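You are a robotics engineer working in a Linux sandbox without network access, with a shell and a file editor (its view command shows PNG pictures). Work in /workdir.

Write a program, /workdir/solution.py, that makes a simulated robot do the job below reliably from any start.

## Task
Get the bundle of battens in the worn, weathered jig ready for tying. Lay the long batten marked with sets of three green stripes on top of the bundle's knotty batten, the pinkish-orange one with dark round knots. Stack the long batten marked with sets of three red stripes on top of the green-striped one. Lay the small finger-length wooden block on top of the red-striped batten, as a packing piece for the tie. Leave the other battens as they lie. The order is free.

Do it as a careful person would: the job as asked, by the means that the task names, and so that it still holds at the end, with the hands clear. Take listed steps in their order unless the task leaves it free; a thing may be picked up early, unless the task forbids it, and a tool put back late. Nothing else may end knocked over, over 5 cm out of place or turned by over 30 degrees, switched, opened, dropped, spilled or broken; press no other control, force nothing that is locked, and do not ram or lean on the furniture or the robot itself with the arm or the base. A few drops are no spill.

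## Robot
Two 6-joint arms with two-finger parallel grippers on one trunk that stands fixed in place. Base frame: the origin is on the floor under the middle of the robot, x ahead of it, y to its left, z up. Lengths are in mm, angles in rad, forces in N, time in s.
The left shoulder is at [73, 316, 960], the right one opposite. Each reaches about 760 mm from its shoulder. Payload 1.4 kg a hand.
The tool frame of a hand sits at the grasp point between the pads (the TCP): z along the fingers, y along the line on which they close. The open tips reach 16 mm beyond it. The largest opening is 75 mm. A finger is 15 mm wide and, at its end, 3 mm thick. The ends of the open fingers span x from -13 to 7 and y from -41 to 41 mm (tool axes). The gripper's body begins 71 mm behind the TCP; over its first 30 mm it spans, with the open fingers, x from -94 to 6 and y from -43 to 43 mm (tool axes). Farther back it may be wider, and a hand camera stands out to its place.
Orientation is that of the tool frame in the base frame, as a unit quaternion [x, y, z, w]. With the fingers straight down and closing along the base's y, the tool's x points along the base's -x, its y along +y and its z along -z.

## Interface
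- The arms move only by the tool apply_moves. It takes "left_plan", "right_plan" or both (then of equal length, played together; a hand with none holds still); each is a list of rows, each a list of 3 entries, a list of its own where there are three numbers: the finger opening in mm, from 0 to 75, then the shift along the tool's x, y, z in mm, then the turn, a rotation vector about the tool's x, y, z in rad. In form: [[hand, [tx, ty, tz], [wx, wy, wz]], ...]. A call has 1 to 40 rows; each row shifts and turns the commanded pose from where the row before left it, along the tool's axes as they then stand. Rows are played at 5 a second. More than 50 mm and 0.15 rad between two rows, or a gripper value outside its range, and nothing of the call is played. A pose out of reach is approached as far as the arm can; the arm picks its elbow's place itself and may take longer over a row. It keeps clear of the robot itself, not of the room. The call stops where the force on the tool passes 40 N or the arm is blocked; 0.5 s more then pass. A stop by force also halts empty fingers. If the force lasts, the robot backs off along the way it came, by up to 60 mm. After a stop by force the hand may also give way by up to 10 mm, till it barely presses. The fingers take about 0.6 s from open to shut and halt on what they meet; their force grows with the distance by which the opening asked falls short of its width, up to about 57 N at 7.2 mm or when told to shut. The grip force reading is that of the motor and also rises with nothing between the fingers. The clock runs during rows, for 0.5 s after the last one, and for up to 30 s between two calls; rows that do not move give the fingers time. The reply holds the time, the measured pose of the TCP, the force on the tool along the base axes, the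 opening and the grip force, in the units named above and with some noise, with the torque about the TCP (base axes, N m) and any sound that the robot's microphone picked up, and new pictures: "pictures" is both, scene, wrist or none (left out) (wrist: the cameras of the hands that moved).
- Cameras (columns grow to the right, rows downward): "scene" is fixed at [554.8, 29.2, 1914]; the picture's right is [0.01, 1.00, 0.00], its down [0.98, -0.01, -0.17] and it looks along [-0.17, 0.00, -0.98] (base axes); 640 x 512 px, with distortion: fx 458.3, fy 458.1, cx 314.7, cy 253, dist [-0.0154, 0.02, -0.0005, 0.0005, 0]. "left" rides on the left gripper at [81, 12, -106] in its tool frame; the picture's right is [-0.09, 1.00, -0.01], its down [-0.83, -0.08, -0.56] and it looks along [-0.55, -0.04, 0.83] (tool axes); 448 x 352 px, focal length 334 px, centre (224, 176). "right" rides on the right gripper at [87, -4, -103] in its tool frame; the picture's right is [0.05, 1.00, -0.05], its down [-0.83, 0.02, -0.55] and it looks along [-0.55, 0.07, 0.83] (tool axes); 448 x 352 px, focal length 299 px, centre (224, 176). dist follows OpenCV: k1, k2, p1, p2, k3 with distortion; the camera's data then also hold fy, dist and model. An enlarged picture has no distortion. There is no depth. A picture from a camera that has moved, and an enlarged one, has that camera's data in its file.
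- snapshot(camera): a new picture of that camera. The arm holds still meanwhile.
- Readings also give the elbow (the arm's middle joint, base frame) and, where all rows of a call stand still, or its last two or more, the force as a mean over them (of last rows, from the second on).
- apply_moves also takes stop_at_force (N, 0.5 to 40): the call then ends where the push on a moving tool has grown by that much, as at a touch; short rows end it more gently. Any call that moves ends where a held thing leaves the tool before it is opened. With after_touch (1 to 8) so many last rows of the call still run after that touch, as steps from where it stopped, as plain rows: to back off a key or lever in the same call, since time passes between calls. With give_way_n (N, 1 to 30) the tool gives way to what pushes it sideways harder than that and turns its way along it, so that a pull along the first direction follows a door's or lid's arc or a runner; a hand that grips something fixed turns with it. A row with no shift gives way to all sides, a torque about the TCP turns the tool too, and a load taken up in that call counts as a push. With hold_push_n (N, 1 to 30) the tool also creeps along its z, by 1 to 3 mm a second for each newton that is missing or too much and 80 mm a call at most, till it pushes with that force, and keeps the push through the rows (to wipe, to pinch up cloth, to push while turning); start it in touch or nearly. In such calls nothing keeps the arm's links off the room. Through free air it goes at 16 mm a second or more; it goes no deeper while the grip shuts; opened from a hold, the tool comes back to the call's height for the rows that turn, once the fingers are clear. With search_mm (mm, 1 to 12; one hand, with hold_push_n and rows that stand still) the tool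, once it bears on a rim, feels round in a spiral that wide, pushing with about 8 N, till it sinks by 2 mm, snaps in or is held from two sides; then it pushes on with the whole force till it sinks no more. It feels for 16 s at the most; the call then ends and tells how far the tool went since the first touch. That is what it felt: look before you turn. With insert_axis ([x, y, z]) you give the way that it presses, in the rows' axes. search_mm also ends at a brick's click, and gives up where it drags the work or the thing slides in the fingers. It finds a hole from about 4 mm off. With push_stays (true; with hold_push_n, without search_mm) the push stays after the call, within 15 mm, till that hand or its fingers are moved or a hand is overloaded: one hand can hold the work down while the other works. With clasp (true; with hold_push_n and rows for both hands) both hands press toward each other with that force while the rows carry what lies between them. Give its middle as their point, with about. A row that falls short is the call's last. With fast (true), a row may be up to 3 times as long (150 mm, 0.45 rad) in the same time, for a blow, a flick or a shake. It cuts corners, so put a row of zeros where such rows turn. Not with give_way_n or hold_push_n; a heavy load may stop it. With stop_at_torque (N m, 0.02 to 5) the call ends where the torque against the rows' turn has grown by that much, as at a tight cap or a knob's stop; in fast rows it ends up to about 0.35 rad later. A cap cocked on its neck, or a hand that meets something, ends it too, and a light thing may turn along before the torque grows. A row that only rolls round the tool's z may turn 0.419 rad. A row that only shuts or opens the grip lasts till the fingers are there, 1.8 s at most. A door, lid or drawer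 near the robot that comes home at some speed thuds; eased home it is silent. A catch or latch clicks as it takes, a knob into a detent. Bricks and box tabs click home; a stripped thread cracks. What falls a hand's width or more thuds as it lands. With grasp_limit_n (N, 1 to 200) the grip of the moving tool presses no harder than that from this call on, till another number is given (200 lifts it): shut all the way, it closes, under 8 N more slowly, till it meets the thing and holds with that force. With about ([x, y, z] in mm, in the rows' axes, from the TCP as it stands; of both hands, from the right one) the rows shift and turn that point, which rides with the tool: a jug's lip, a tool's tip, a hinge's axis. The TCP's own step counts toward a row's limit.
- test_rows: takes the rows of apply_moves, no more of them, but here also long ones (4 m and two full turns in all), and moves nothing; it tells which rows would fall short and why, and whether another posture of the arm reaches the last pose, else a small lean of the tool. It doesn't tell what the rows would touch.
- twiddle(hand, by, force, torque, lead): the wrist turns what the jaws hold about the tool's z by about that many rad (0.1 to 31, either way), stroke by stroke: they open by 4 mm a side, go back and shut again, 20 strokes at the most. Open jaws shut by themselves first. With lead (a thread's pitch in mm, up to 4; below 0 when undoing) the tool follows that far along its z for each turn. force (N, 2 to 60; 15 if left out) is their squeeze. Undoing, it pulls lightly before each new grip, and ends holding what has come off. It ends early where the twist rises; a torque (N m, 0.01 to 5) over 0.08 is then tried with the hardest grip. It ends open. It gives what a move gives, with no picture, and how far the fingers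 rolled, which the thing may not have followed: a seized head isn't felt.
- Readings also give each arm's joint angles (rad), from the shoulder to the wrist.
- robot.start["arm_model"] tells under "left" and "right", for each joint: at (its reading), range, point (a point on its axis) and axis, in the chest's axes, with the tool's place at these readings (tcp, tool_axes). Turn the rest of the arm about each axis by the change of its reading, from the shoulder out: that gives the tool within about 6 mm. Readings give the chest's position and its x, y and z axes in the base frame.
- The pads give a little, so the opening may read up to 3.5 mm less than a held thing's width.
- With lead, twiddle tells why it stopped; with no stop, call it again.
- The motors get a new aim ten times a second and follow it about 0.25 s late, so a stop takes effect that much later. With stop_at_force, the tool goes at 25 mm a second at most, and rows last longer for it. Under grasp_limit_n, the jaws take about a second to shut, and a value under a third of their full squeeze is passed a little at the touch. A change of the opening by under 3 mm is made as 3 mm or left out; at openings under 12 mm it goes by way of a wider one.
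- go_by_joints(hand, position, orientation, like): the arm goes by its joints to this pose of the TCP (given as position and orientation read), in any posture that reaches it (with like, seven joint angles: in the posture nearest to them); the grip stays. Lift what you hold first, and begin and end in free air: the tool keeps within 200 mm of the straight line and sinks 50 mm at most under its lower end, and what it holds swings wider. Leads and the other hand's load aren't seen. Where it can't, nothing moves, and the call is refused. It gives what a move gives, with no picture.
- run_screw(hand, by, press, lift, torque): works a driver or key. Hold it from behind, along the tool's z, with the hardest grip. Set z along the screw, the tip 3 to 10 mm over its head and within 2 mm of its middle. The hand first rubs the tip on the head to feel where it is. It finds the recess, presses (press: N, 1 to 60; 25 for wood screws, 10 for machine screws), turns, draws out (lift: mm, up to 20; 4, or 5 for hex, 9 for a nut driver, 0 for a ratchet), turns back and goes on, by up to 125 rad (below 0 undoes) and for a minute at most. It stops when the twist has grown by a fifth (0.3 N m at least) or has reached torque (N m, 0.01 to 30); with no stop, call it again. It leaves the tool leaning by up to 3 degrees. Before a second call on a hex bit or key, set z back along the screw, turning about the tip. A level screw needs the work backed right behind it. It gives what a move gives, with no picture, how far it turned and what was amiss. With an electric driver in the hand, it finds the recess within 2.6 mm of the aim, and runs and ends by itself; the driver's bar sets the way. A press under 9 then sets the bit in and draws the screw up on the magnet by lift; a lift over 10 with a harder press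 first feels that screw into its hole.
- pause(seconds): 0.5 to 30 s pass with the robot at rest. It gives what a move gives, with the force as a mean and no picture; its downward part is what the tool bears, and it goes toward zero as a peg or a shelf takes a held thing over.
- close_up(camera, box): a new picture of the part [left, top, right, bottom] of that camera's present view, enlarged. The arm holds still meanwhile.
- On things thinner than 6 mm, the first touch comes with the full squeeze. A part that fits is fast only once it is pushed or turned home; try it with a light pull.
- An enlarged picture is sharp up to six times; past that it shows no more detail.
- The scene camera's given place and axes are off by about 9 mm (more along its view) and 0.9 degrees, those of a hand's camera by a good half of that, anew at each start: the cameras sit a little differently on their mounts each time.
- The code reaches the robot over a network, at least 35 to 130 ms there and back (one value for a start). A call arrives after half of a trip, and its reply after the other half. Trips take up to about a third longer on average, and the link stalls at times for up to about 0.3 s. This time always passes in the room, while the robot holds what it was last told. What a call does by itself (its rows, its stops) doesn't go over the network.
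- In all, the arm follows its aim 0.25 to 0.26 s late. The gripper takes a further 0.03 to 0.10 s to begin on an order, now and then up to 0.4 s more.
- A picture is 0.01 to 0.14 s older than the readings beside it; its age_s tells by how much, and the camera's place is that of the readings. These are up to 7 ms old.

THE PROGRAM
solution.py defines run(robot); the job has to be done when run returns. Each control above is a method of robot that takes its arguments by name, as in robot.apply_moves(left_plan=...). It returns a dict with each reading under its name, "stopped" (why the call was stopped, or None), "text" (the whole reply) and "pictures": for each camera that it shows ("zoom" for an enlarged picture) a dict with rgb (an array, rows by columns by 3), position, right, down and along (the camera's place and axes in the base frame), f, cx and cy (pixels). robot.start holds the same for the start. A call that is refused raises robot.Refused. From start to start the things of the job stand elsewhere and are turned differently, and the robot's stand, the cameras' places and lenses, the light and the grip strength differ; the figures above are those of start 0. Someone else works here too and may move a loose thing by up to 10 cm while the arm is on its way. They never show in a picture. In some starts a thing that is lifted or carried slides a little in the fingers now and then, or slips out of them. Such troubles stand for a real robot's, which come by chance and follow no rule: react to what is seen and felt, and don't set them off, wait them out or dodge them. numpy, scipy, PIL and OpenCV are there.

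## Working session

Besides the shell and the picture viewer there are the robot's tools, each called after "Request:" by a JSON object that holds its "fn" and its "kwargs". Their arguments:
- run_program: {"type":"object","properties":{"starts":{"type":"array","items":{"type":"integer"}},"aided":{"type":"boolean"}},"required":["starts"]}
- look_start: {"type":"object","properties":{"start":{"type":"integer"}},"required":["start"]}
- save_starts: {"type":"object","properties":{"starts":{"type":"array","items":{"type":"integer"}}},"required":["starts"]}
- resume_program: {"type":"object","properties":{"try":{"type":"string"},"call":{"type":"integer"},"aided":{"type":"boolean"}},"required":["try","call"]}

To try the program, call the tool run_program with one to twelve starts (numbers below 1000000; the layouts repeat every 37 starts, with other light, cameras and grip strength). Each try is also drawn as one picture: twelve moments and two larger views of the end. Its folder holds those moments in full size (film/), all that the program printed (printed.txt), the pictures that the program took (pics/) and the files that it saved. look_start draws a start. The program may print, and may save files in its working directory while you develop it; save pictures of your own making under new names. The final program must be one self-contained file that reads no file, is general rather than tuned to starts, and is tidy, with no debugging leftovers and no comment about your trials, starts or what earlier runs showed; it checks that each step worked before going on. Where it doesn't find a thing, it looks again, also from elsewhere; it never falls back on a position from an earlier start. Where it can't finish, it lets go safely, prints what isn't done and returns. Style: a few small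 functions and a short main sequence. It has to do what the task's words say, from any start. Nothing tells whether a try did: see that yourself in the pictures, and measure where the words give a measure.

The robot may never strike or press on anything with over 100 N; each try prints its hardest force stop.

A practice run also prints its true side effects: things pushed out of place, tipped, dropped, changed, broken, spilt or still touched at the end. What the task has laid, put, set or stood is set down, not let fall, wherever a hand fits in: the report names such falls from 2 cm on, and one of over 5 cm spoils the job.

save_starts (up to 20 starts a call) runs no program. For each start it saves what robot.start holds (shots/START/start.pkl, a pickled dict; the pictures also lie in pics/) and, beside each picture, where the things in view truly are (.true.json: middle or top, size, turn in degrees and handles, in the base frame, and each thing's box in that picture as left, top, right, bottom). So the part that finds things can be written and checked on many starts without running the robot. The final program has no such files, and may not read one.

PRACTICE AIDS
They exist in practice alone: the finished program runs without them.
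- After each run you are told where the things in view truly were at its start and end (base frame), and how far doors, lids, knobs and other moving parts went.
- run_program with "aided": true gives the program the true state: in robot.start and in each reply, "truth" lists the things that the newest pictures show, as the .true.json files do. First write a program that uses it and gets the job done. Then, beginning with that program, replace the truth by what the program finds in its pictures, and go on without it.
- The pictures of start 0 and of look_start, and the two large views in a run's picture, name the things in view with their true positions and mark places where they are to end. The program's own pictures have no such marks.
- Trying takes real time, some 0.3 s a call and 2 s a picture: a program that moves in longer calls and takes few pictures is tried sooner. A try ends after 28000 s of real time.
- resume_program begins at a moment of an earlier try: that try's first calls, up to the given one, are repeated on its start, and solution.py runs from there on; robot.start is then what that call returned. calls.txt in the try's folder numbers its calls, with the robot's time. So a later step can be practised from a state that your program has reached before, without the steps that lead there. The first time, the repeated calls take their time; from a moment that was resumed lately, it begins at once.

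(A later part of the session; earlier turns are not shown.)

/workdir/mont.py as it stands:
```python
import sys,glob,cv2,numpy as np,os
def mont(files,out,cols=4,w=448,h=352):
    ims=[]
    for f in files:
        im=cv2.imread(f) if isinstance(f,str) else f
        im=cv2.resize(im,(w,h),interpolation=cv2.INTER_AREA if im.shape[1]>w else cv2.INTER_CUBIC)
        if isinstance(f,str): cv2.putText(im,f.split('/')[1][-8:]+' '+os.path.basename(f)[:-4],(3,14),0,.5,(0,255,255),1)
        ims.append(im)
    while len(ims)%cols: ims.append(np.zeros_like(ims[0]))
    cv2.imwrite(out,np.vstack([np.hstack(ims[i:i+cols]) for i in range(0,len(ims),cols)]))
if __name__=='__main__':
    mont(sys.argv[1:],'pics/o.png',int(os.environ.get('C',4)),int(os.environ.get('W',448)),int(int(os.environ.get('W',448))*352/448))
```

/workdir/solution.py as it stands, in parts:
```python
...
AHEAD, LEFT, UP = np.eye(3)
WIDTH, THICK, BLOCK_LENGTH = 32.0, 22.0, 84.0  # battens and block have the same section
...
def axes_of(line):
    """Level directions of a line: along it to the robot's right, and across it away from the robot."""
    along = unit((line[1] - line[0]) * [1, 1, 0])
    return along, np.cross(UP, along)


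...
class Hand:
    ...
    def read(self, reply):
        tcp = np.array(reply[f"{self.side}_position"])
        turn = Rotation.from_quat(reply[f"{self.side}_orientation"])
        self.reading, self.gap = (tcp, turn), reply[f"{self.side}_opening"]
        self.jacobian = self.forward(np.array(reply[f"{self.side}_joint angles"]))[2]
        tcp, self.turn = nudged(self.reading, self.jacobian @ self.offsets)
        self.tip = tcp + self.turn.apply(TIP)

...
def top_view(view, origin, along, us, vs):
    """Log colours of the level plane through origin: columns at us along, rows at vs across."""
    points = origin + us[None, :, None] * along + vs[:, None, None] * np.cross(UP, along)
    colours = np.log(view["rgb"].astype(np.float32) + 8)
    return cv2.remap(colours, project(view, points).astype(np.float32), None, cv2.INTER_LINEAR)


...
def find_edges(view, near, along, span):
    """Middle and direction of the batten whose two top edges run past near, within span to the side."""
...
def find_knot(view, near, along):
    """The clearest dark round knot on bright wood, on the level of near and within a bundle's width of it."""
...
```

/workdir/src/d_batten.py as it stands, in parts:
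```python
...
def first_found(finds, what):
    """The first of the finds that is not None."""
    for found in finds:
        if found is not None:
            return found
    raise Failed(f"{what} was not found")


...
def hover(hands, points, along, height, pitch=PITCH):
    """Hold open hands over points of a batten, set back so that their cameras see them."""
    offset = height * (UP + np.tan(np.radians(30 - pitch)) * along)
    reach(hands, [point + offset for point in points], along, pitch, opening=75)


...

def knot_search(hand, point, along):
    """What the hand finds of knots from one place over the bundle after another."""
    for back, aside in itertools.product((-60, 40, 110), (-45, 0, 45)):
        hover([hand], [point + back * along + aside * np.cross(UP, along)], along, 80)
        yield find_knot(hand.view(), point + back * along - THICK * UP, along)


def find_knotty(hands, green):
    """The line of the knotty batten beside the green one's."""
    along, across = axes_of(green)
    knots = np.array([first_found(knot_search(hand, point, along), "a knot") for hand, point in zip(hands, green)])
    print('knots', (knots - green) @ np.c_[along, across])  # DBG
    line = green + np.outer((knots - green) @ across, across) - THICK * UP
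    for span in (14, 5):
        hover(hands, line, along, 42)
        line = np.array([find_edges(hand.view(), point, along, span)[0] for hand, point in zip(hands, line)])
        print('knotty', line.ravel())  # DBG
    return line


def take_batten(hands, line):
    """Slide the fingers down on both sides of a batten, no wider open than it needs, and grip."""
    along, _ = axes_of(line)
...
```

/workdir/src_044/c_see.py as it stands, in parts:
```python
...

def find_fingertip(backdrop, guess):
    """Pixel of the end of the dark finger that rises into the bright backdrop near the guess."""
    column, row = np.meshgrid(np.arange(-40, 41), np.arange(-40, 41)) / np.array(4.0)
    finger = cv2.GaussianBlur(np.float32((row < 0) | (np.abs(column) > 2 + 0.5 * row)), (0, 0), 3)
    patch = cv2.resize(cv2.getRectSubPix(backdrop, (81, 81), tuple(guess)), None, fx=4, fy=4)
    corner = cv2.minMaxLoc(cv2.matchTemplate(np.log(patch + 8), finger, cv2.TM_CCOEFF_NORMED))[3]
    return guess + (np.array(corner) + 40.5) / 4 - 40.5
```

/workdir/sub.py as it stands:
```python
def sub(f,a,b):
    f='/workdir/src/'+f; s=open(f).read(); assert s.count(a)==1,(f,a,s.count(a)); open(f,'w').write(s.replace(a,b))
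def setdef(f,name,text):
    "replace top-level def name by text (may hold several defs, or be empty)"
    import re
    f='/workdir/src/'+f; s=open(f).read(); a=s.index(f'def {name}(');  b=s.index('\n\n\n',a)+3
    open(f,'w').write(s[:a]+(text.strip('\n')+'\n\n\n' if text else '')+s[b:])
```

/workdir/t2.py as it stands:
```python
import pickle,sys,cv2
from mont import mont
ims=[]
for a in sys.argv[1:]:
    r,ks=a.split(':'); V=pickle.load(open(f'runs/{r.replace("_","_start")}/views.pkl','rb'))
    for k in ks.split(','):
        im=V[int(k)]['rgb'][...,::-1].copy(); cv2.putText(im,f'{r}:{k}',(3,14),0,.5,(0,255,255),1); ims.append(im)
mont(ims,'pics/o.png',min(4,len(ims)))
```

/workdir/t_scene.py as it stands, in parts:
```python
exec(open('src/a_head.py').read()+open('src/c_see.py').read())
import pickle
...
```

```bash
cd /workdir && python t2.py 045_323:29,30,31,32,39,40,41,42; sed -n 150,400p runs/045_start323/log.txt | grep -vE "^view" | grep -nE "error|lay_batten:|park:|stopped|Not done" | head -50
```

```text
11:error green [ 7.9 -3.5] [0.6 0.2]
24:lay_batten: a hand is held up
37:error green [11.8  4.7] [-0.   0.7]
64:error green [ 8.4 -1.9] [0.6 0.5]
81:lay_batten: a hand is held up
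94:error green [10.5  2.6] [-0.1  0.7]
121:error green [8.9 1.5] [0.8 0.3]
137:lay_batten: a hand is held up
150:error green [10.9  1.7] [0.2 0.3]
175:error green [ 9.4 -0.4] [0.9 0.5]
192:lay_batten: a hand is held up
205:error green [10.9  1.7] [0.4 0.6]
```

View /workdir/pics/o.png

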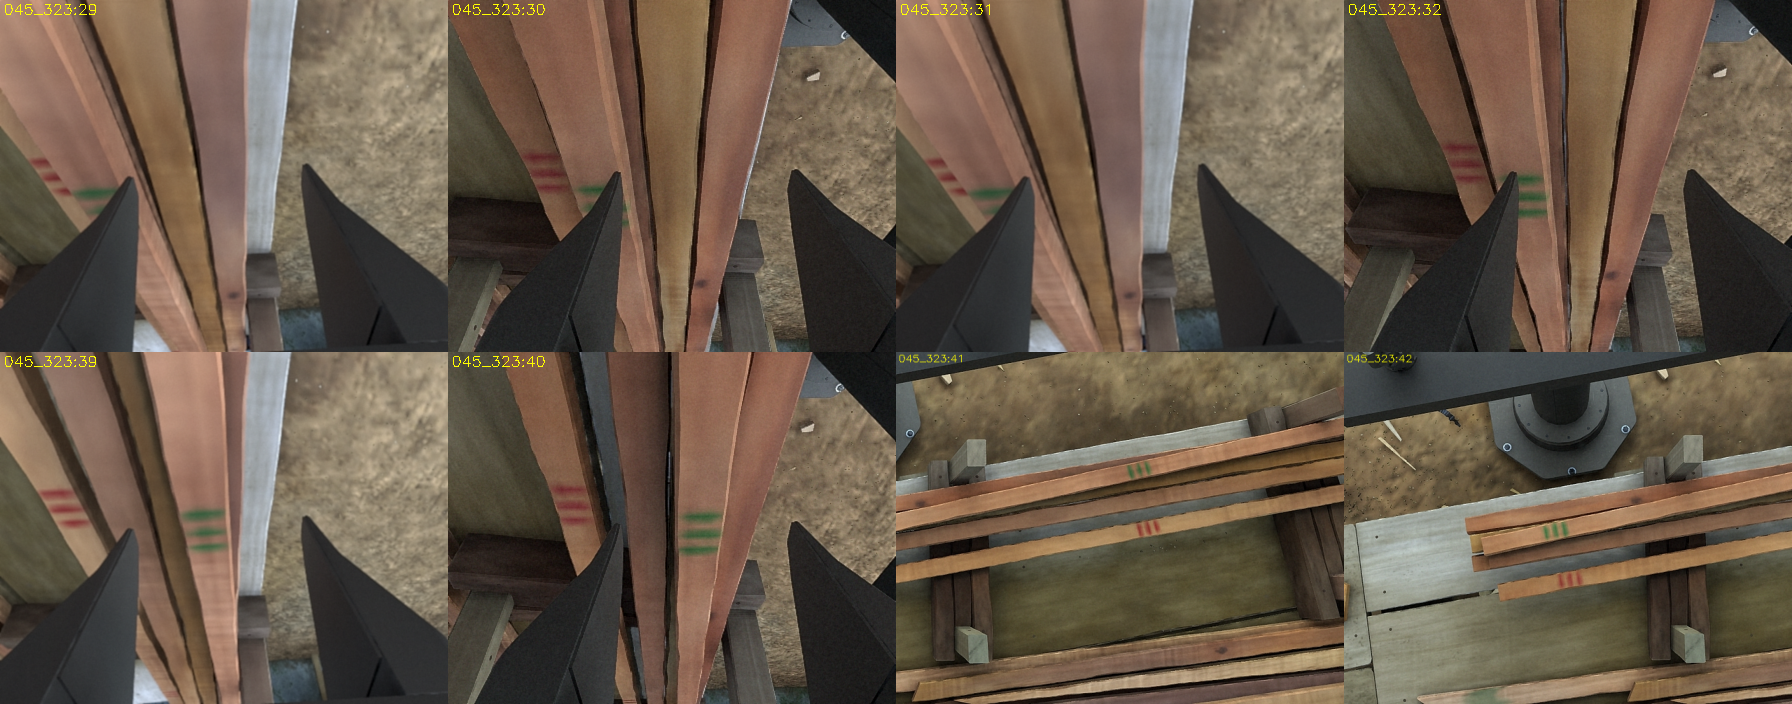

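Request:
{"fn": "save_starts", "kwargs": {"starts": [323]}}

```text
shots/323: start.pkl, pics/000_scene.true.json, pics/000_right.true.json, pics/000_left.true.json
```

```bash
cd /workdir && cat > tk.py <<'E'
import pickle,glob,re,sys,numpy as np
from multiprocessing import Pool
import solution as S
from solution import *
np.set_printoptions(precision=1,suppress=True,linewidth=200)
def load(d):
    L=open(d+'/log.txt').read().splitlines()
    k=[i for i,l in enumerate(L) if l.startswith('knots')]
    kn=[i for i,l in enumerate(L) if l.startswith('knotty')]
    if not k or len(kn)<2: return None
    last={}
    for l in L[:k[0]]:
        if l.startswith('view'): last[l.split()[2]]=int(l.split()[1])
    num=lambda s:np.array(re.findall(r'-?\d+\.?\d*',s),float)
    off=num(L[k[0]]+L[k[0]+1]).reshape(2,2)
    fin=num(L[kn[1]]).reshape(2,3)
    hv=[l for l in L[k[0]:] if 'find_knotty' in l][0]
    est=np.array([num(x)[:3] for x in re.findall(r'\| [lr] \[[^\]]*\]',hv)])
    V=pickle.load(open(d+'/views.pkl','rb'))
    vs=[int(l.split()[1]) for l in L[k[0]:kn[1]] if l.startswith('view')]
    return dict(d=d,off=off,fin=fin,est=est,kv=[V[last['left']],V[last['right']]],ev=[V[i] for i in vs])
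if __name__=='__main__':
    ds={}
    for d in sorted(glob.glob('runs/0[2-9]*_start*')):
        if int(d[5:8])>=20: ds[d.split('start')[1]]=d
    out=[]
    for d in ds.values():
        try: r=load(d)
        except Exception as e: r=None
        if r: out.append(r)
    pickle.dump(out,open('knots.pkl','wb'))
    E=[]
    for r in out:
        al,ac=axes_of(r['fin']); e=(r['est']-r['fin'])@ac; E.append(e); 
        if np.abs(e).max()>7: print(r['d'],e,r['off'].ravel())
    print(len(E),np.std(E,0),np.mean(E,0))
E
python tk.py; python - <<'E'
import json
for t in json.load(open('/workdir/shots/323/pics/000_scene.true.json')): print(t if isinstance(t,str) else {k:v for k,v in t.items() if k!='box'})
E
```

```text
runs/021_start18 [ 1.2 10.3] [-200.  -66. -154.  -72.]
runs/021_start31 [3.7 7.2] [-200.  -62. -154.  -66.]
runs/031_start68 [2.5 7.7] [-202.  -64. -152.  -66.]
runs/033_start79 [1.2 8.3] [-202.  -66. -154.  -66.]
runs/035_start56 [0.4 7.6] [-204.  -66. -154.  -66.]
runs/035_start64 [ 0.9 12.4] [-202.  -66. -156.  -70.]
runs/035_start73 [ 0.2 14.5] [-202.  -66. -154.  -68.]
runs/043_start55 [-2.2  7.3] [-200.  -68. -154.  -72.]
runs/044_start298 [4.6 8.6] [-204.  -62. -154.  -66.]
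runs/044_start309 [2.2 7.1] [-202.  -64. -154.  -66.]
runs/045_start315 [0.2 7.3] [-206.  -66. -152.  -66.]
runs/045_start318 [2.6 8.5] [-200.  -64. -150.  -66.]
runs/045_start319 [1.6 7.5] [-202.  -64. -154.  -66.]
runs/045_start323 [ -1.9 -16.1] [-200.  -66. -152.  -62.]
69 [2.1 3.7] [1.1 4.4]
time_s
things
```

```bash
cd /workdir && cat > tk2.py <<'E'
import pickle,numpy as np
from multiprocessing import Pool
from solution import *
np.set_printoptions(precision=1,suppress=True,linewidth=200)
R=pickle.load(open('knots.pkl','rb'))
def f(r):
    fin=r['fin'].copy()
    if '323' in r['d']: fin[1,0]-=32
    al,ac=axes_of(r['est']); out=[]
    for i in (0,1):
        v=r['kv'][i]; p=fin[i]
        knot=None
        for back in (-60,40,110):
            knot=find_knot(v,p+66*ac+back*al,al)
            if knot is not None: break
        if knot is None: out+= [np.nan]*4; continue
        out.append((knot-p)@ac)
        for span in (4,8,12):
            m,d=find_edges(v,knot,-al,span)
            out.append((m+((p-m)@d)*d-p)@ac)
    return out
with Pool(8) as P: O=np.array(P.map(f,R))
for r,o in zip(R,O):
    if not np.abs(o[[1,2,3,5,6,7]]).max()<5: print(r['d'],o)
print(np.nanmean(O,0),np.nanstd(O,0))
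E
python tk2.py
```

```text
runs/022_start49 [-2.  -5.7 -5.7 -5.7  6.   1.5  2.3  2.3]
runs/032_start71 [-0.  -5.2 -5.2 -5.2  4.  -0.5  0.   0. ]
runs/035_start64 [-2.  -2.5 -2.5 -2.5 10.   5.5  5.9  5.9]
runs/035_start65 [-2.   1.5  1.5  1.5  2.  -2.5 -5.  -5. ]
runs/035_start73 [-2.  -2.5 -3.8 -3.8 12.  10.3  9.8  9.8]
runs/043_start55 [-4.  -5.2 -5.2 -5.2  4.   1.8  2.2  2.2]
runs/044_start308 [-2.  -5.2 -5.2 -5.2  2.  -1.5 -0.7 -0.7]
runs/045_start323 [ 2.  -1.7 -1.7 -1.7 18.  12.3 12.3 12.3]
[-0.3 -1.9 -1.8 -1.8  3.6 -0.4 -0.1 -0.1] [1.8 2.1 2.2 2.2 3.  2.7 2.7 2.7]
```

```bash
cd /workdir && python - <<'E'
import json
for t in json.load(open('/workdir/shots/323/pics/000_scene.true.json'))['things']: print({k:v for k,v in t.items() if k!='box'})
E
cat > tk3.py <<'E'
import pickle,numpy as np,sys,cv2
from solution import *
from mont import mont
np.set_printoptions(precision=1,suppress=True,linewidth=200)
R=pickle.load(open('knots.pkl','rb')); ims=[]
for r in R:
    if r['d'].split('start')[1] in sys.argv[1:]:
        al,ac=axes_of(r['est'])
        for v in (r['kv'][1],r['ev'][1],r['ev'][3]):
            im=np.exp(top_view(v,r['fin'][1],al,np.arange(-250,150,1.),np.arange(-100,130,1.)))-8
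            im=np.uint8(im.clip(0,255))[...,::-1].copy()
            for y in (84,116): cv2.line(im,(0,y),(400,y),(255,255,0),1)
            cv2.circle(im,(250,100),3,(0,0,255),-1)
            ims.append(im)
mont(ims,'pics/o.png',3)
E
python tk3.py 323 73 64 18
```

```text
{'name': 'green-marked batten', 'centre': [488.0, 441.0, 893.0], 'size': [1300.0, 32.0, 22.0], 'yaw': -91.0, 'tilt': 0, 'foot_top_z': [882.0, 904.0]}
{'name': 'knotty batten', 'centre': [419.0, 429.0, 871.0], 'size': [1314.0, 32.0, 22.0], 'yaw': -91.0, 'tilt': 0, 'foot_top_z': [860.0, 882.0]}
{'name': 'red-marked batten', 'centre': [537.0, 456.0, 849.0], 'size': [1300.0, 32.0, 22.0], 'yaw': -91.0, 'tilt': 0, 'foot_top_z': [838.0, 860.0]}
{'name': 'short batten end', 'centre': [489.0, -494.0, 789.0], 'size': [84.0, 32.0, 22.0], 'yaw': -14.0, 'tilt': 0, 'foot_top_z': [778.0, 800.0]}
{'name': 'wooden batten', 'centre': [419.0, 433.0, 849.0], 'size': [1302.0, 32.0, 22.0], 'yaw': -91.0, 'tilt': 0, 'foot_top_z': [838.0, 860.0]}
{'name': 'wooden batten', 'centre': [452.0, 432.0, 871.0], 'size': [1313.0, 32.0, 22.0], 'yaw': -91.0, 'tilt': 0, 'foot_top_z': [860.0, 882.0]}
{'name': 'wooden batten', 'centre': [452.0, 429.0, 849.0], 'size': [1306.0, 32.0, 22.0], 'yaw': -91.0, 'tilt': 0, 'foot_top_z': [838.0, 860.0]}
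{'name': 'wooden batten', 'centre': [485.0, 443.0, 871.0], 'size': [1283.0, 32.0, 22.0], 'yaw': -91.0, 'tilt': 0, 'foot_top_z': [860.0, 882.0]}
{'name': 'wooden batten', 'centre': [485.0, 424.0, 849.0], 'size': [1310.0, 32.0, 22.0], 'yaw': -91.0, 'tilt': 0, 'foot_top_z': [838.0, 860.0]}
```

View /workdir/pics/o.png

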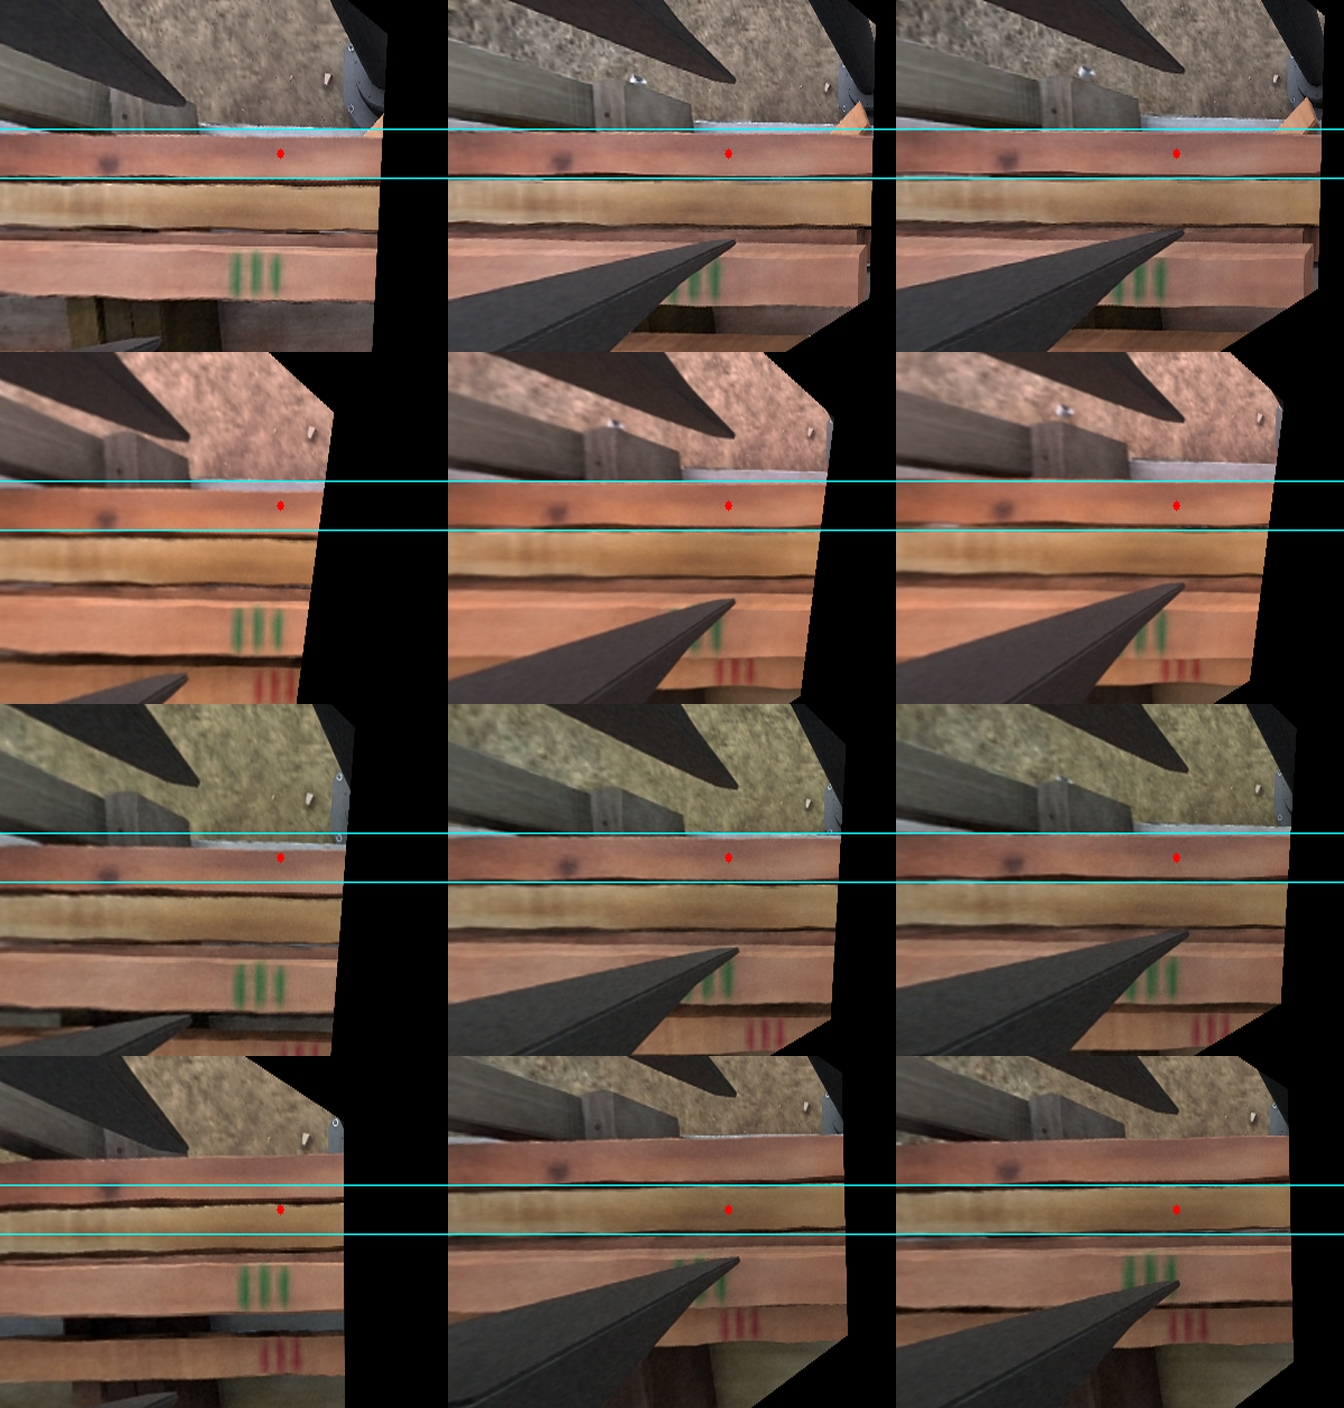

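```bash
cd /workdir && cat > ed.py <<'E'
from sub import *
sub('c_see.py','''def find_fingertip(''','''def read_knotty(view, near, along, back=0):
    """Middle of the knotty batten's top beside a point, followed there from a knot; None if no knot shows."""
    knot = find_knot(view, near + back * along, along)
    if knot is None:
        return None
    middle, direction = find_edges(view, knot, -along, 8)
    return find_edges(view, middle + (near - middle) @ direction * direction, along, 8)[0]


def find_fingertip(''')
setdef('d_batten.py','knot_search','''
def knot_search(hand, point, along):
    """What the hand finds of the knotty batten from one place over the bundle after another."""
    for back, aside in itertools.product((-60, 40, 110), (-45, 0, 45)):
        hover([hand], [point + back * along + aside * np.cross(UP, along)], along, 80)
        yield read_knotty(hand.view(), point - THICK * UP, along, back)
''')
setdef('d_batten.py','find_knotty','''
def find_knotty(hands, green):
    """The line of the knotty batten beside the green one's, measured from close above it."""
    along, _ = axes_of(green)
    line = np.array([first_found(knot_search(hand, point, along), "a knot") for hand, point in zip(hands, green)])
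    print('knots', (line - green) @ np.c_[axes_of(green)])  # DBG
    for span in (14, 5):
        hover(hands, line, along, 42)
        for hand, point in zip(hands, line):
            view = hand.view()
            found = read_knotty(view, point, along)
            point[:] = find_edges(view, point, along, span)[0] if found is None else found
        print('knotty', line.ravel())  # DBG
    return line
''')
E
python ed.py && ./build.sh && cat > tk2.py <<'E'
import pickle,numpy as np
from multiprocessing import Pool
from solution import *
np.set_printoptions(precision=1,suppress=True,linewidth=200)
R=pickle.load(open('knots.pkl','rb'))
def f(r):
    fin=r['fin'].copy()
    if '323' in r['d']: fin[1,0]-=32
    al,ac=axes_of(r['est']); out=[]
    for i in (0,1):
        p=fin[i]
        for v,n,b in ((r['kv'][i],p+66*ac,-60),(r['ev'][i],p+8*ac,0),(r['ev'][2+i],p,0)):
            k=read_knotty(v,n,al,b)
            out.append(np.nan if k is None else (k-p)@ac)
    return out
with Pool(8) as P: O=np.array(P.map(f,R))
for r,o in zip(R,O):
    if not (np.abs(o)<[6,3,1.5]*2).all(): print(r['d'],o)
print(np.nanmean(O,0),np.nanstd(O,0),np.isnan(O).sum(0))
E
python tk2.py
```

```text
1005 solution.py
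runs/021_start34 [-1.   0.3  0.3  0.3  0.5  nan]
runs/043_start116 [ 1.   0.3  0.3 -0.7  nan -0. ]
runs/035_start64 [-1.5 -0.2 -0.2  6.4 -0.  -0.1]
runs/035_start73 [-1.7 -0.5 -0.5 10.8  2.  -0.2]
runs/044_start296 [ 0.   0.  -2.5 -0.1  1.  -1.7]
runs/045_start315 [ 1.2 -0.1 -0.1  1.7 -0.7  nan]
runs/045_start323 [-1.2  0.3  0.3 12.8  0.8  0.9]
[-1.2 -0.  -0.1  0.3  0.1  0. ] [1.5 0.4 0.4 2.7 0.9 0.3] [0 0 0 0 1 2]
```

```bash
cd /workdir && grep -n -iE "stopped|force" runs/045_start323/log.txt | cut -c1-300; n=$(grep -n -iE "stopped" runs/045_start323/log.txt | head -1 | cut -d: -f1); sed -n "$((n-14)),$((n+8))p" runs/045_start323/log.txt | cut -c1-260
```

```text
437:stopped in row 2 (right hand): the force on the tool passed its limit at 40 N (the readings are from after the stop); the commanded pose is now the measured one  mv let_go<park<persist | l [428. 456. 889.] e[-1.3  1.  -2.8] r[-0.1  0.2  0.2] t[0. 0. 0.] ln-4 g60.2 | r [422. -85. 894.] e[ 3.3  1.
438:park: a move was stopped: stopped in row 2 (right hand): the force on the tool passed its limit at 40 N (the readings are from after the stop); the commanded pose is now the measured one
  mv shift<grip<take_batten | l [428. 450. 889.] e[-0.8  0.9  0.2] r[-0.   0.1  0.2] t[-4. -0. -6.] ln0 g31.9 | r [418. -91. 897.] e[ 0.   0.6 -0.7] r[ 0.1 -0.   0.4] t[ 4. -2. -4.] ln0 g31.9
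gaps [31.9, 31.9] False
  mv reach<carry_batten<lay_batten | l [427. 451. 907.] e[-0.8 -1.  -3.9] r[-0.1  1.  -1.4] t[0. 0. 0.] ln0 g31.9 | r [418. -90. 915.] e[-3.1  0.5 -6.3] r[ 0.   0.7 -0.7] t[0. 0. 0.] ln0 g31.9
  mv shift<settle<carry_batten | l [427. 451. 907.] e[-0.8 -1.3 -3.1] r[-0.4  0.9 -1.4] t[1. 1. 3.] ln0 g31.9 | r [418. -90. 915.] e[-2.8 -0.7 -3.2] r[-0.2  0.6 -0.7] t[ 2. -0.  4.] ln0 g31.9
  mv reach<carry_batten<lay_batten | l [414. 452. 906.] e[13.8 -1.1  0.4] r[ 0.3 -1.7 -0.9] t[1. 1. 3.] ln0 g31.9 | r [421. -89. 915.] e[ 0.5 -1.4  1.5] r[-0.5 -1.  -0.1] t[ 2. -0.  4.] ln0 g31.9
  mv shift<settle<carry_batten | l [414. 452. 906.] e[13.3 -0.6  1.4] r[ 0.5 -2.7 -0.8] t[-9.  2.  2.] ln0 g31.9 | r [421. -89. 915.] e[ 1.5 -1.   4.3] r[-0.7 -1.2  0.1] t[2. 1. 3.] ln0 g31.9
  mv shift<settle<carry_batten | l [414. 452. 906.] e[12.7 -0.5  1.1] r[ 0.4 -2.5 -0.6] t[-10.   2.   1.] ln0 g31.9 | r [421. -89. 915.] e[ 1.8 -0.9  4.6] r[-0.9 -0.6  0.2] t[1. 1. 0.] ln0 g31.9
  mv shift<settle<carry_batten | l [414. 452. 906.] e[12.7 -0.5  1.1] r[ 0.4 -2.5 -0.6] t[-10.   2.   1.] ln0 g31.9 | r [421. -89. 915.] e[ 2.1 -0.6  4.3] r[-1.  -0.7  0.3] t[-1.  2. -3.] ln0 g31.9
  mv shift<settle<carry_batten | l [414. 452. 906.] e[12.1  0.9  0.8] r[ 0.5 -2.3 -0.9] t[-10.   3.  -0.] ln0 g31.9 | r [421. -89. 915.] e[0.3 1.1 0.6] r[-0.7 -0.3  0.2] t[-2.  2. -6.] ln0 g31.9
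  mv shift<settle<carry_batten | l [414. 452. 906.] e[12.   1.4  0.8] r[ 0.9 -2.3 -0.8] t[-10.   2.  -1.] ln0 g31.9 | r [421. -89. 915.] e[-0.   1.3 -1.2] r[-0.7 -0.2  0.2] t[-2.  2. -6.] ln0 g31.9
lay_batten: a hand is held up
Not done: green-striped batten on the knotty one; red-striped batten on the green one; block on the red one
  mv shift<let_go<park | l [414. 452. 881.] e[12.6  3.4  9.6] r[ 1.2 -3.  -0.6] t[-10.   2.  -1.] ln0 g31.9 | r [421. -89. 890.] e[0.2 3.2 7. ] r[-0.2 -0.3  0.2] t[-2.  2. -6.] ln0 g31.9
  mv shift<let_go<park | l [414. 452. 856.] e[14.   4.2 33. ] r[ 1.8 -4.3 -0.7] t[-10.   2.  -1.] ln0 g32.2 | r [421. -89. 865.] e[ 0.6  3.7 29.4] r[ 0.6 -1.6  0. ] t[-2.  2. -6.] ln0 g31.9
stopped in row 2 (right hand): the force on the tool passed its limit at 40 N (the readings are from after the stop); the commanded pose is now the measured one  mv let_go<park<persist | l [428. 456. 889.] e[-1.3  1.  -2.8] r[-0.1  0.2  0.2] t[0. 0. 0.] ln-4 g
park: a move was stopped: stopped in row 2 (right hand): the force on the tool passed its limit at 40 N (the readings are from after the stop); the commanded pose is now the measured one
  mv rise<park<persist | l [421. 431. 972.] e[-1.6  1.2 -6.1] r[-0.4  1.2 -0.1] t[0. 0. 0.] ln-4 g60.2
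  mv rise<park<persist | l [421. 431. 992.] e[-1.   1.1 -2.1] r[-0.1  0.6 -0.1] t[0. 0. 0.] ln-4 g60.2
  mv rise<park<persist | r [ 422. -108.  977.] e[ -3.5   0.1 -12.1] r[-0.8  1.2 -0.1] t[0. 0. 0.] ln-2 g59.9
  mv rise<park<persist | r [ 422. -108.  987.] e[-2.6  0.  -7.5] r[-0.4  0.6 -0.2] t[0. 0. 0.] ln-2 g59.9
  mv stand_by<park<persist | l [330. 350. 995.] e[ 1.7  1.4 -0.5] r[0.4 0.3 0.5] t[0. 0. 0.] ln0 g60.2 | r [ 330. -350.  995.] e[ 1.2  0.2 -5.3] r[-0.1  0.5  0.7] t[0. 0. 0.] ln0 g59.9
  mv stand_by<park<persist | l [170. 520. 995.] e[-1.  -2.3  0.2] r[ 0.4  0.4 -0. ] t[0. 0. 0.] ln0 g60.2 | r [ 170. -520.  995.] e[-1.8 -0.6 -2.2] r[-0.4  1.  -0. ] t[0. 0. 0.] ln0 g59.9
```

```bash
cd /workdir && for s in 315 318 319; do grep -nE "^view|carry_block|close_on|seat" runs/045_start$s/log.txt | tail -32 | cut -c1-170 | awk '!/settle/'; echo; done | head -70
```

```text
187:  mv shift<grip<close_on | r [ 486. -319.  776.] e[ 0.9 -0.4  0.6] r[-0.1 -0.4 -0.2] t[ 2. -4. -2.] ln0 g31.4
192:  mv reach<carry_block<lay_block | r [429. -69. 943.] e[-2.4 -0.9 -0.2] r[ 0.1  0.3 -0.4] t[0. 0. 0.] ln0 g31.2
194:  mv reach<carry_block<lay_block | r [429. -69. 930.] e[0.3 2.  5.2] r[0.3 0.  0. ] t[2. 1. 0.] ln0 g31.2
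196:view 55 right
197:  mv shift<set_down<carry_block | r [429. -69. 923.] e[-0.9  1.2  2.6] r[0.1 0.  0. ] t[ 1. -1. -4.] ln0 g31.2
198:  mv shift<set_down<carry_block | r [429. -69. 923.] e[-2.1  0.6 -1.4] r[0.  0.3 0.1] t[ 1. -1. -4.] ln0 g45.2
199:  mv reach<carry_block<lay_block | r [428. -79. 961.] e[-3.1  3.7 -7.9] r[-0.2  1.2  0.2] t[0. 0. 0.] ln-2 g45.2
200:  mv reach<hover<find_seat | r [ 435. -119.  966.] e[-0.2  5.  -4.7] r[-0.4  0.6 -0.1] t[0. 0. 0.] ln-2 g75.0
201:view 56 right
202:  mv reach<hover<find_seat | r [ 439. -148.  996.] e[-0.1  4.5 -5.8] r[ 0.1  1.1 -0. ] t[0. 0. 0.] ln-6 g75.0
203:view 57 right
210:  mv close_on<centre_block<place_block | l [415. -60. 965.] e[-2.8 -2.6  5.2] r[-0.3 -0.8  0.3] t[0. 0. 0.] ln2 g58.0
212:  mv close_on<centre_block<place_block | l [417. -71. 937.] e[2.2 2.6 3.7] r[-0.   0.1 -0.3] t[ 2.  2. -4.] ln2 g58.0
216:view 58 left
217:  mv shift<grip<close_on | l [417. -71. 937.] e[-1.3  0.1 -2.3] r[0.2 0.4 0.1] t[-1. -1.  3.] ln2 g31.5
225:  mv reach<carry_block<centre_block | l [363. 462. 946.] e[-0.3 -1.3  3.3] r[-0.3 -0.5 -0.2] t[0. 0. 0.] ln-0 g31.4
226:  mv reach<carry_block<centre_block | l [363. 462. 933.] e[-0.3 -1.6  3.4] r[-0.3 -0.5 -0.2] t[0. 0. 0.] ln-0 g31.4
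228:view 59 left
229:  mv shift<set_down<carry_block | l [363. 462. 926.] e[-0.3 -1.3  5.8] r[-0.2 -0.5 -0.2] t[ 0.  1. -2.] ln-0 g31.4
230:  mv shift<set_down<carry_block | l [363. 462. 926.] e[-2.  -1.9 -0.2] r[-0.4  0.1  0.2] t[ 0.  1. -2.] ln-0 g45.4
231:  mv reach<carry_block<centre_block | l [363. 445. 963.] e[-3.  -0.7 -3.8] r[-0.8  0.6  0.1] t[0. 0. 0.] ln-0 g45.4
235:  mv reach<hover<find_seat | l [370. 412. 968.] e[-1.3 -2.   0.7] r[-0.1 -0.5 -0.2] t[0. 0. 0.] ln0 g75.0
236:view 60 left
237:  mv reach<hover<find_seat | l [373. 382. 998.] e[-3.3 -1.1 -0.8] r[-0.4 -0.3 -0.1] t[0. 0. 0.] ln0 g75.0
238:view 61 left

217:view 61 right
218:  mv shift<grip<close_on | r [ 492. -391.  774.] e[-0.4  0.5 -1.6] r[ 0.3 -0.1 -0.1] t[-4.  1. -5.] ln0 g31.2
223:  mv reach<carry_block<lay_block | r [ 468. -139.  941.] e[ 0.1 -3.6  2. ] r[ 0.2 -0.6 -0.9] t[0. 0. 0.] ln0 g31.0
224:  mv reach<carry_block<lay_block | r [ 468. -139.  928.] e[ 1.8 -2.7  4.9] r[ 0.5 -0.8 -0.6] t[0. 0. 0.] ln0 g31.0
226:view 62 right
227:  mv shift<set_down<carry_block | r [ 468. -139.  921.] e[ 0.2 -0.6  3.7] r[ 0.1 -0.2 -0.2] t[-1.  2. -3.] ln0 g31.0
228:  mv shift<set_down<carry_block | r [ 468. -139.  921.] e[ 0.7 -1.   4.2] r[ 0.2 -0.3 -0.2] t[-1.  2. -3.] ln0 g45.1
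229:  mv reach<carry_block<lay_block | r [ 468. -150.  964.] e[-0.6 -0.8 -0.5] r[ 0.2 -0.3 -0.2] t[0. 0. 0.] ln0 g45.1
230:  mv reach<hover<find_seat | r [ 466. -189.  964.] e[ 2.  -2.2 -3.7] r[-0.   0.  -0.6] t[0. 0. 0.] ln0 g75.0
231:view 63 right
232:  mv reach<hover<find_seat | r [ 465. -219.  994.] e[ 0.8 -0.1 -2.8] r[ 0.7 -0.1 -0.2] t[0. 0. 0.] ln-4 g75.0
233:view 64 right
240:  mv close_on<centre_block<place_block | l [ 460. -132.  956.] e[ -0.8   0.3 -13.1] r[ 0.9  0.7 -0.1] t[0. 0. 0.] ln16 g57.4
243:  mv close_on<centre_block<place_block | l [ 466. -149.  932.] e[ 0.6  3.4 13.2] r[-0.9 -0.5  0. ] t[ 2. -2. 12.] ln16 g57.4
246:view 65 left
247:  mv shift<grip<close_on | l [ 466. -149.  932.] e[ 2.1 -2.4  3.1] r[-0.6 -0.4  0.2] t[ 1. -4. -4.] ln16 g31.7
255:  mv reach<carry_block<centre_block | l [488. 388. 947.] e[-1.3  1.8  2.3] r[-0.4  0.2 -0.3] t[0. 0. 0.] ln-0 g31.2
256:  mv reach<carry_block<centre_block | l [488. 388. 934.] e[-0.9  1.8  1. ] r[-0.4  0.2 -0.2] t[0. 0. 0.] ln-0 g31.2
258:view 66 left
259:  mv shift<set_down<carry_block | l [488. 388. 927.] e[-1.2 -0.2  0.3] r[-0.4  0.2 -0.2] t[ 1. -1. -1.] ln-0 g31.2
260:  mv shift<set_down<carry_block | l [488. 388. 927.] e[-1.   0.   0.3] r[-0.3  0.2 -0.1] t[ 1. -1. -1.] ln-0 g45.3
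261:  mv reach<carry_block<centre_block | l [487. 366. 960.] e[-0.6  1.2  1.2] r[-0.3  0.  -0.1] t[0. 0. 0.] ln-0 g45.3
265:  mv reach<hover<find_seat | l [486. 338. 963.] e[-2.3  1.8  0.8] r[-0.2  0.3 -0.1] t[0. 0. 0.] ln-4 g75.0
266:view 67 left
267:  mv reach<hover<find_seat | l [485. 308. 993.] e[-1.6  1.  -8.5] r[-0.2  1.6 -0.3] t[0. 0. 0.] ln-8 g75.0
268:view 68 left

196:view 55 right
197:  mv shift<set_down<carry_block | r [ 405. -128.  935.] e[1.1 0.3 1.5] r[-0.  -0.2  0. ] t[ 3.  1. -1.] ln0 g31.1
198:  mv shift<set_down<carry_block | r [ 405. -128.  935.] e[1.  0.4 1.5] r[-0.  -0.2  0. ] t[ 3.  1. -1.] ln0 g45.1
199:  mv reach<carry_block<lay_block | r [ 406. -153.  967.] e[-3.8  0.8 -4.5] r[-0.4  1.1  0. ] t[0. 0. 0.] ln0 g45.1
200:  mv reach<hover<find_seat | r [ 405. -178.  978.] e[-2.2  1.2  1.9] r[ 0.7 -0.1  0.2] t[0. 0. 0.] ln-0 g75.0
201:view 56 right
202:  mv reach<hover<find_seat | r [ 405. -208. 1008.] e[-2.1  2.9 -4.4] r[0.3 0.8 0.1] t[0. 0. 0.] ln-2 g75.0
203:view 57 right
210:  mv close_on<centre_block<place_block | l [ 402. -115.  972.] e[-3.6  0.9  3.1] r[-0.5 -0.7 -0. ] t[0. 0. 0.] ln2 g58.5
213:  mv close_on<centre_block<place_block | l [ 403. -131.  946.] e[1.1 1.5 4.3] r[-0.3  0.  -0.5] t[ 4. -2. -2.] ln2 g58.5
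216:view 58 left
217:  mv shift<grip<close_on | l [ 403. -131.  946.] e[-0.5  0.2 -3. ] r[0.5 0.1 0.1] t[ 4. -3.  1.] ln2 g31.4
225:  mv reach<carry_block<centre_block | l [407. 407. 954.] e[-0.3  1.3  0.5] r[-0.4 -0.4 -0.5] t[0. 0. 0.] ln-0 g31.1
226:  mv reach<carry_block<centre_block | l [407. 407. 941.] e[-0.3  2.3  4.5] r[-0.1 -0.4 -0.4] t[0. 0. 0.] ln-0 g31.1
232:view 59 left
233:  mv shift<set_down<carry_block | l [407. 407. 934.] e[0.1 1.2 4. ] r[ 1.1 -0.3 -0. ] t[ -0.  -8. -12.] ln-0 g31.1
234:left hand out of reach, approached as far as the arm can: row 1 (row 1: the arm can't take that pose from this posture; short by 0.0 mm and 0.07 rad)  mv shift<set_do
```

```bash
cd /workdir && python t2.py 045_315:55,56,58,59 045_318:62,63,65,66 045_319:55,56,58,59; sed -n 218,240p runs/045_start319/log.txt | cut -c1-330
```

```text
gap 31.4
  mv past_post<__exit__<centre_block | l [ 403. -131.  980.] e[ -4.1   2.7 -10.1] r[0.6 1.  0. ] t[0. 0. 0.] ln8 g31.1
  mv past_post<__exit__<centre_block | l [463. -91. 980.] e[ -6.3   0.8 -10.1] r[ 0.6  1.2 -0.1] t[0. 0. 0.] ln14 g31.1
  mv past_post<__exit__<centre_block | l [466. 286. 971.] e[-3.8  1.8 -3.1] r[ 0.4  0.1 -0.3] t[0. 0. 0.] ln4 g31.1
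  mv past_post<__exit__<centre_block | l [407. 407. 971.] e[ 0.8  3.2 -6.8] r[ 0.2  0.8 -0.3] t[0. 0. 0.] ln6 g31.1
  mv reach<centre_block<place_block | l [407. 407. 971.] e[-1.6  2.7 -4. ] r[-0.5  0.8 -0.4] t[0. 0. 0.] ln-0 g31.1
  mv reach<centre_block<place_block | l [407. 407. 971.] e[-2.7  1.4 -2.7] r[-0.5  0.2 -0.4] t[0. 0. 0.] ln-0 g31.1
  mv reach<carry_block<centre_block | l [407. 407. 954.] e[-0.3  1.3  0.5] r[-0.4 -0.4 -0.5] t[0. 0. 0.] ln-0 g31.1
  mv reach<carry_block<centre_block | l [407. 407. 941.] e[-0.3  2.3  4.5] r[-0.1 -0.4 -0.4] t[0. 0. 0.] ln-0 g31.1
  mv shift<settle<carry_block | l [407. 407. 941.] e[-0.5  3.1  3.5] r[ 0.8 -0.4 -0.4] t[ 0. -2. -3.] ln-0 g31.1
  mv shift<settle<carry_block | l [407. 407. 941.] e[0.5 1.8 3.3] r[ 0.7 -0.8  0.1] t[ 1. -4. -6.] ln-0 g31.1
  mv shift<settle<carry_block | l [407. 407. 941.] e[0.4 2.2 3.3] r[ 0.6 -0.6  0.2] t[ 0. -5. -8.] ln-0 g31.1
  mv shift<settle<carry_block | l [407. 407. 941.] e[0.5 2.1 3.1] r[ 0.6 -0.5  0.3] t[ -0.  -7. -10.] ln-0 g31.1
  mv shift<settle<carry_block | l [407. 407. 941.] e[0.7 1.4 2.4] r[ 0.9 -0.4  0. ] t[ -0.  -8. -12.] ln-0 g31.1
view 59 left
  mv shift<set_down<carry_block | l [407. 407. 934.] e[0.1 1.2 4. ] r[ 1.1 -0.3 -0. ] t[ -0.  -8. -12.] ln-0 g31.1
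left hand out of reach, approached as far as the arm can: row 1 (row 1: the arm can't take that pose from this posture; short by 0.0 mm and 0.07 rad)  mv shift<set_down<carry_block | l [407. 407. 934.] e[-0.5  1.5  5.5] r[ 1.6 -0.2 -0.2] t[ -0.  -8. -12.] ln-0 g45.1
  mv reach<carry_block<centre_block | l [406. 386. 973.] e[-4.8 -0.2 -7.4] r[ 2.1 -1.1 -0.3] t[0. 0. 0.] ln-0 g45.1
  mv rise<park<place_block | l [406. 372. 994.] e[-5.3 -1.9 -6. ] r[ 2.1 -1.4 -0.4] t[0. 0. 0.] ln-0 g45.1
  mv stand_by<park<place_block | l [330. 350. 995.] e[-0.6 -0.8 -7.7] r[ 2.8 -2.3  0. ] t[0. 0. 0.] ln0 g45.1 | r [ 330. -350.  995.] e[-5.6  2.7 -2.9] r[ 0.5  0.4 -0. ] t[0. 0. 0.] ln0 g75.0
  mv stand_by<park<place_block | l [170. 520. 995.] e[-3.7  0.2 -4.5] r[ 3.  -2.1  0.1] t[0. 0. 0.] ln0 g45.1 | r [ 170. -520.  995.] e[-2.7  3.  -1.7] r[ 0.3  0.2 -0.3] t[0. 0. 0.] ln0 g75.0
  mv reach<hover<find_seat | l [406. 357. 977.] e[-5.2 -0.4 -3.2] r[ 2.3 -2.3 -0.5] t[0. 0. 0.] ln-0 g75.0
view 60 left
```

View /workdir/pics/o.png

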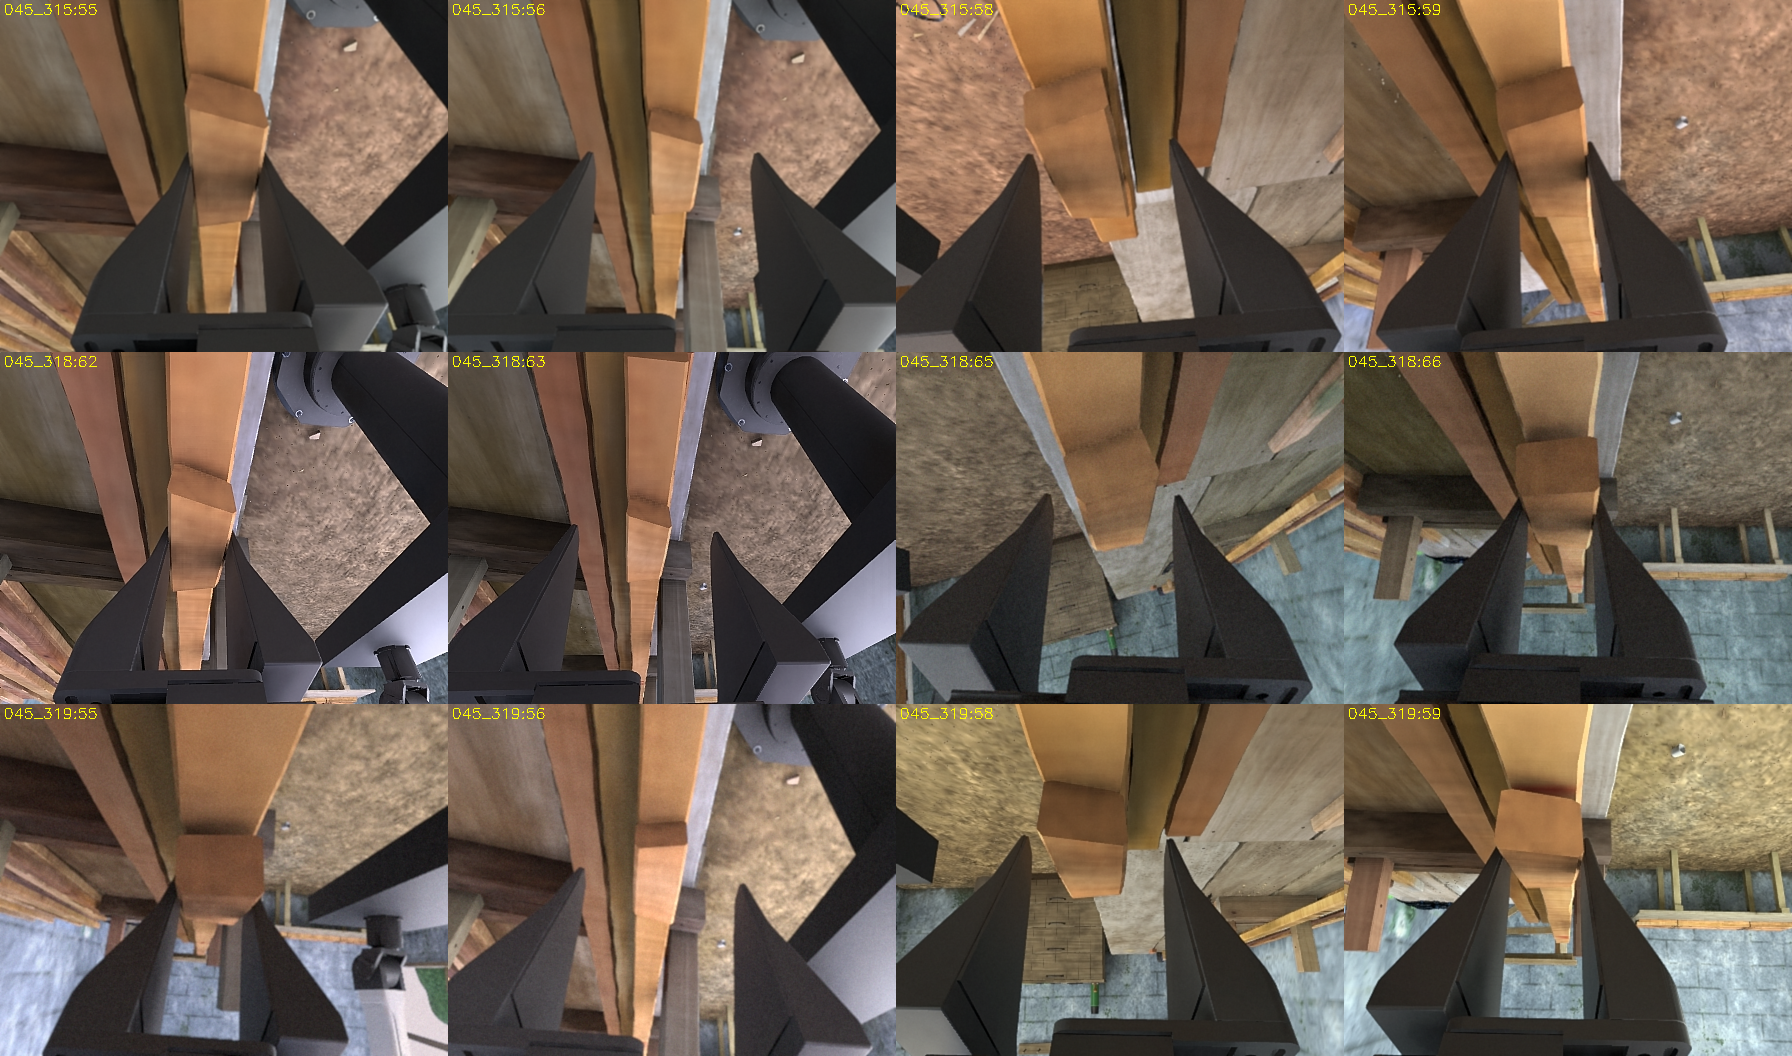

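```bash
cd /workdir && cat > tk4.py <<'E'
import pickle,numpy as np,sys,cv2,re
from solution import *
from mont import mont
ims=[]
for s in sys.argv[2:]:
    d=f'runs/{sys.argv[1]}_start{s}'; L=open(d+'/log.txt').read().splitlines(); V=pickle.load(open(d+'/views.pkl','rb'))
    num=lambda s:np.array(re.findall(r'-?\d+\.?\d*',s),float)
    P={}
    for key,side in (('set_down<carry_block | r','r'),('grip<close_on | l','g'),('set_down<carry_block | l','l')):
        i=[i for i,l in enumerate(L) if key in l][-1]; p=num(L[i].split('|')[1])[:3]
        k=[int(l.split()[1]) for l in (L[i:] if side!='g' else L[i::-1]) if l.startswith('view')][0]
        P[side]=p,V[k]
    al,_=axes_of(np.array([P['l'][0],P['g'][0]]))
    for side,(p,v) in P.items():
        im=np.exp(top_view(v,p+(15 if side=='r' else 11)*UP,al,np.arange(-100,100,.5),np.arange(-40,40,.5)))-8
        im=np.uint8(im.clip(0,255))[...,::-1].copy()
        for x in (116,200,284): cv2.line(im,(x,0),(x,160),(255,255,0),1)
        ims.append(im)
mont(ims,'pics/o.png',3)
E
python tk4.py 045 315 316 318 319 320
```

```text
(no output)
```

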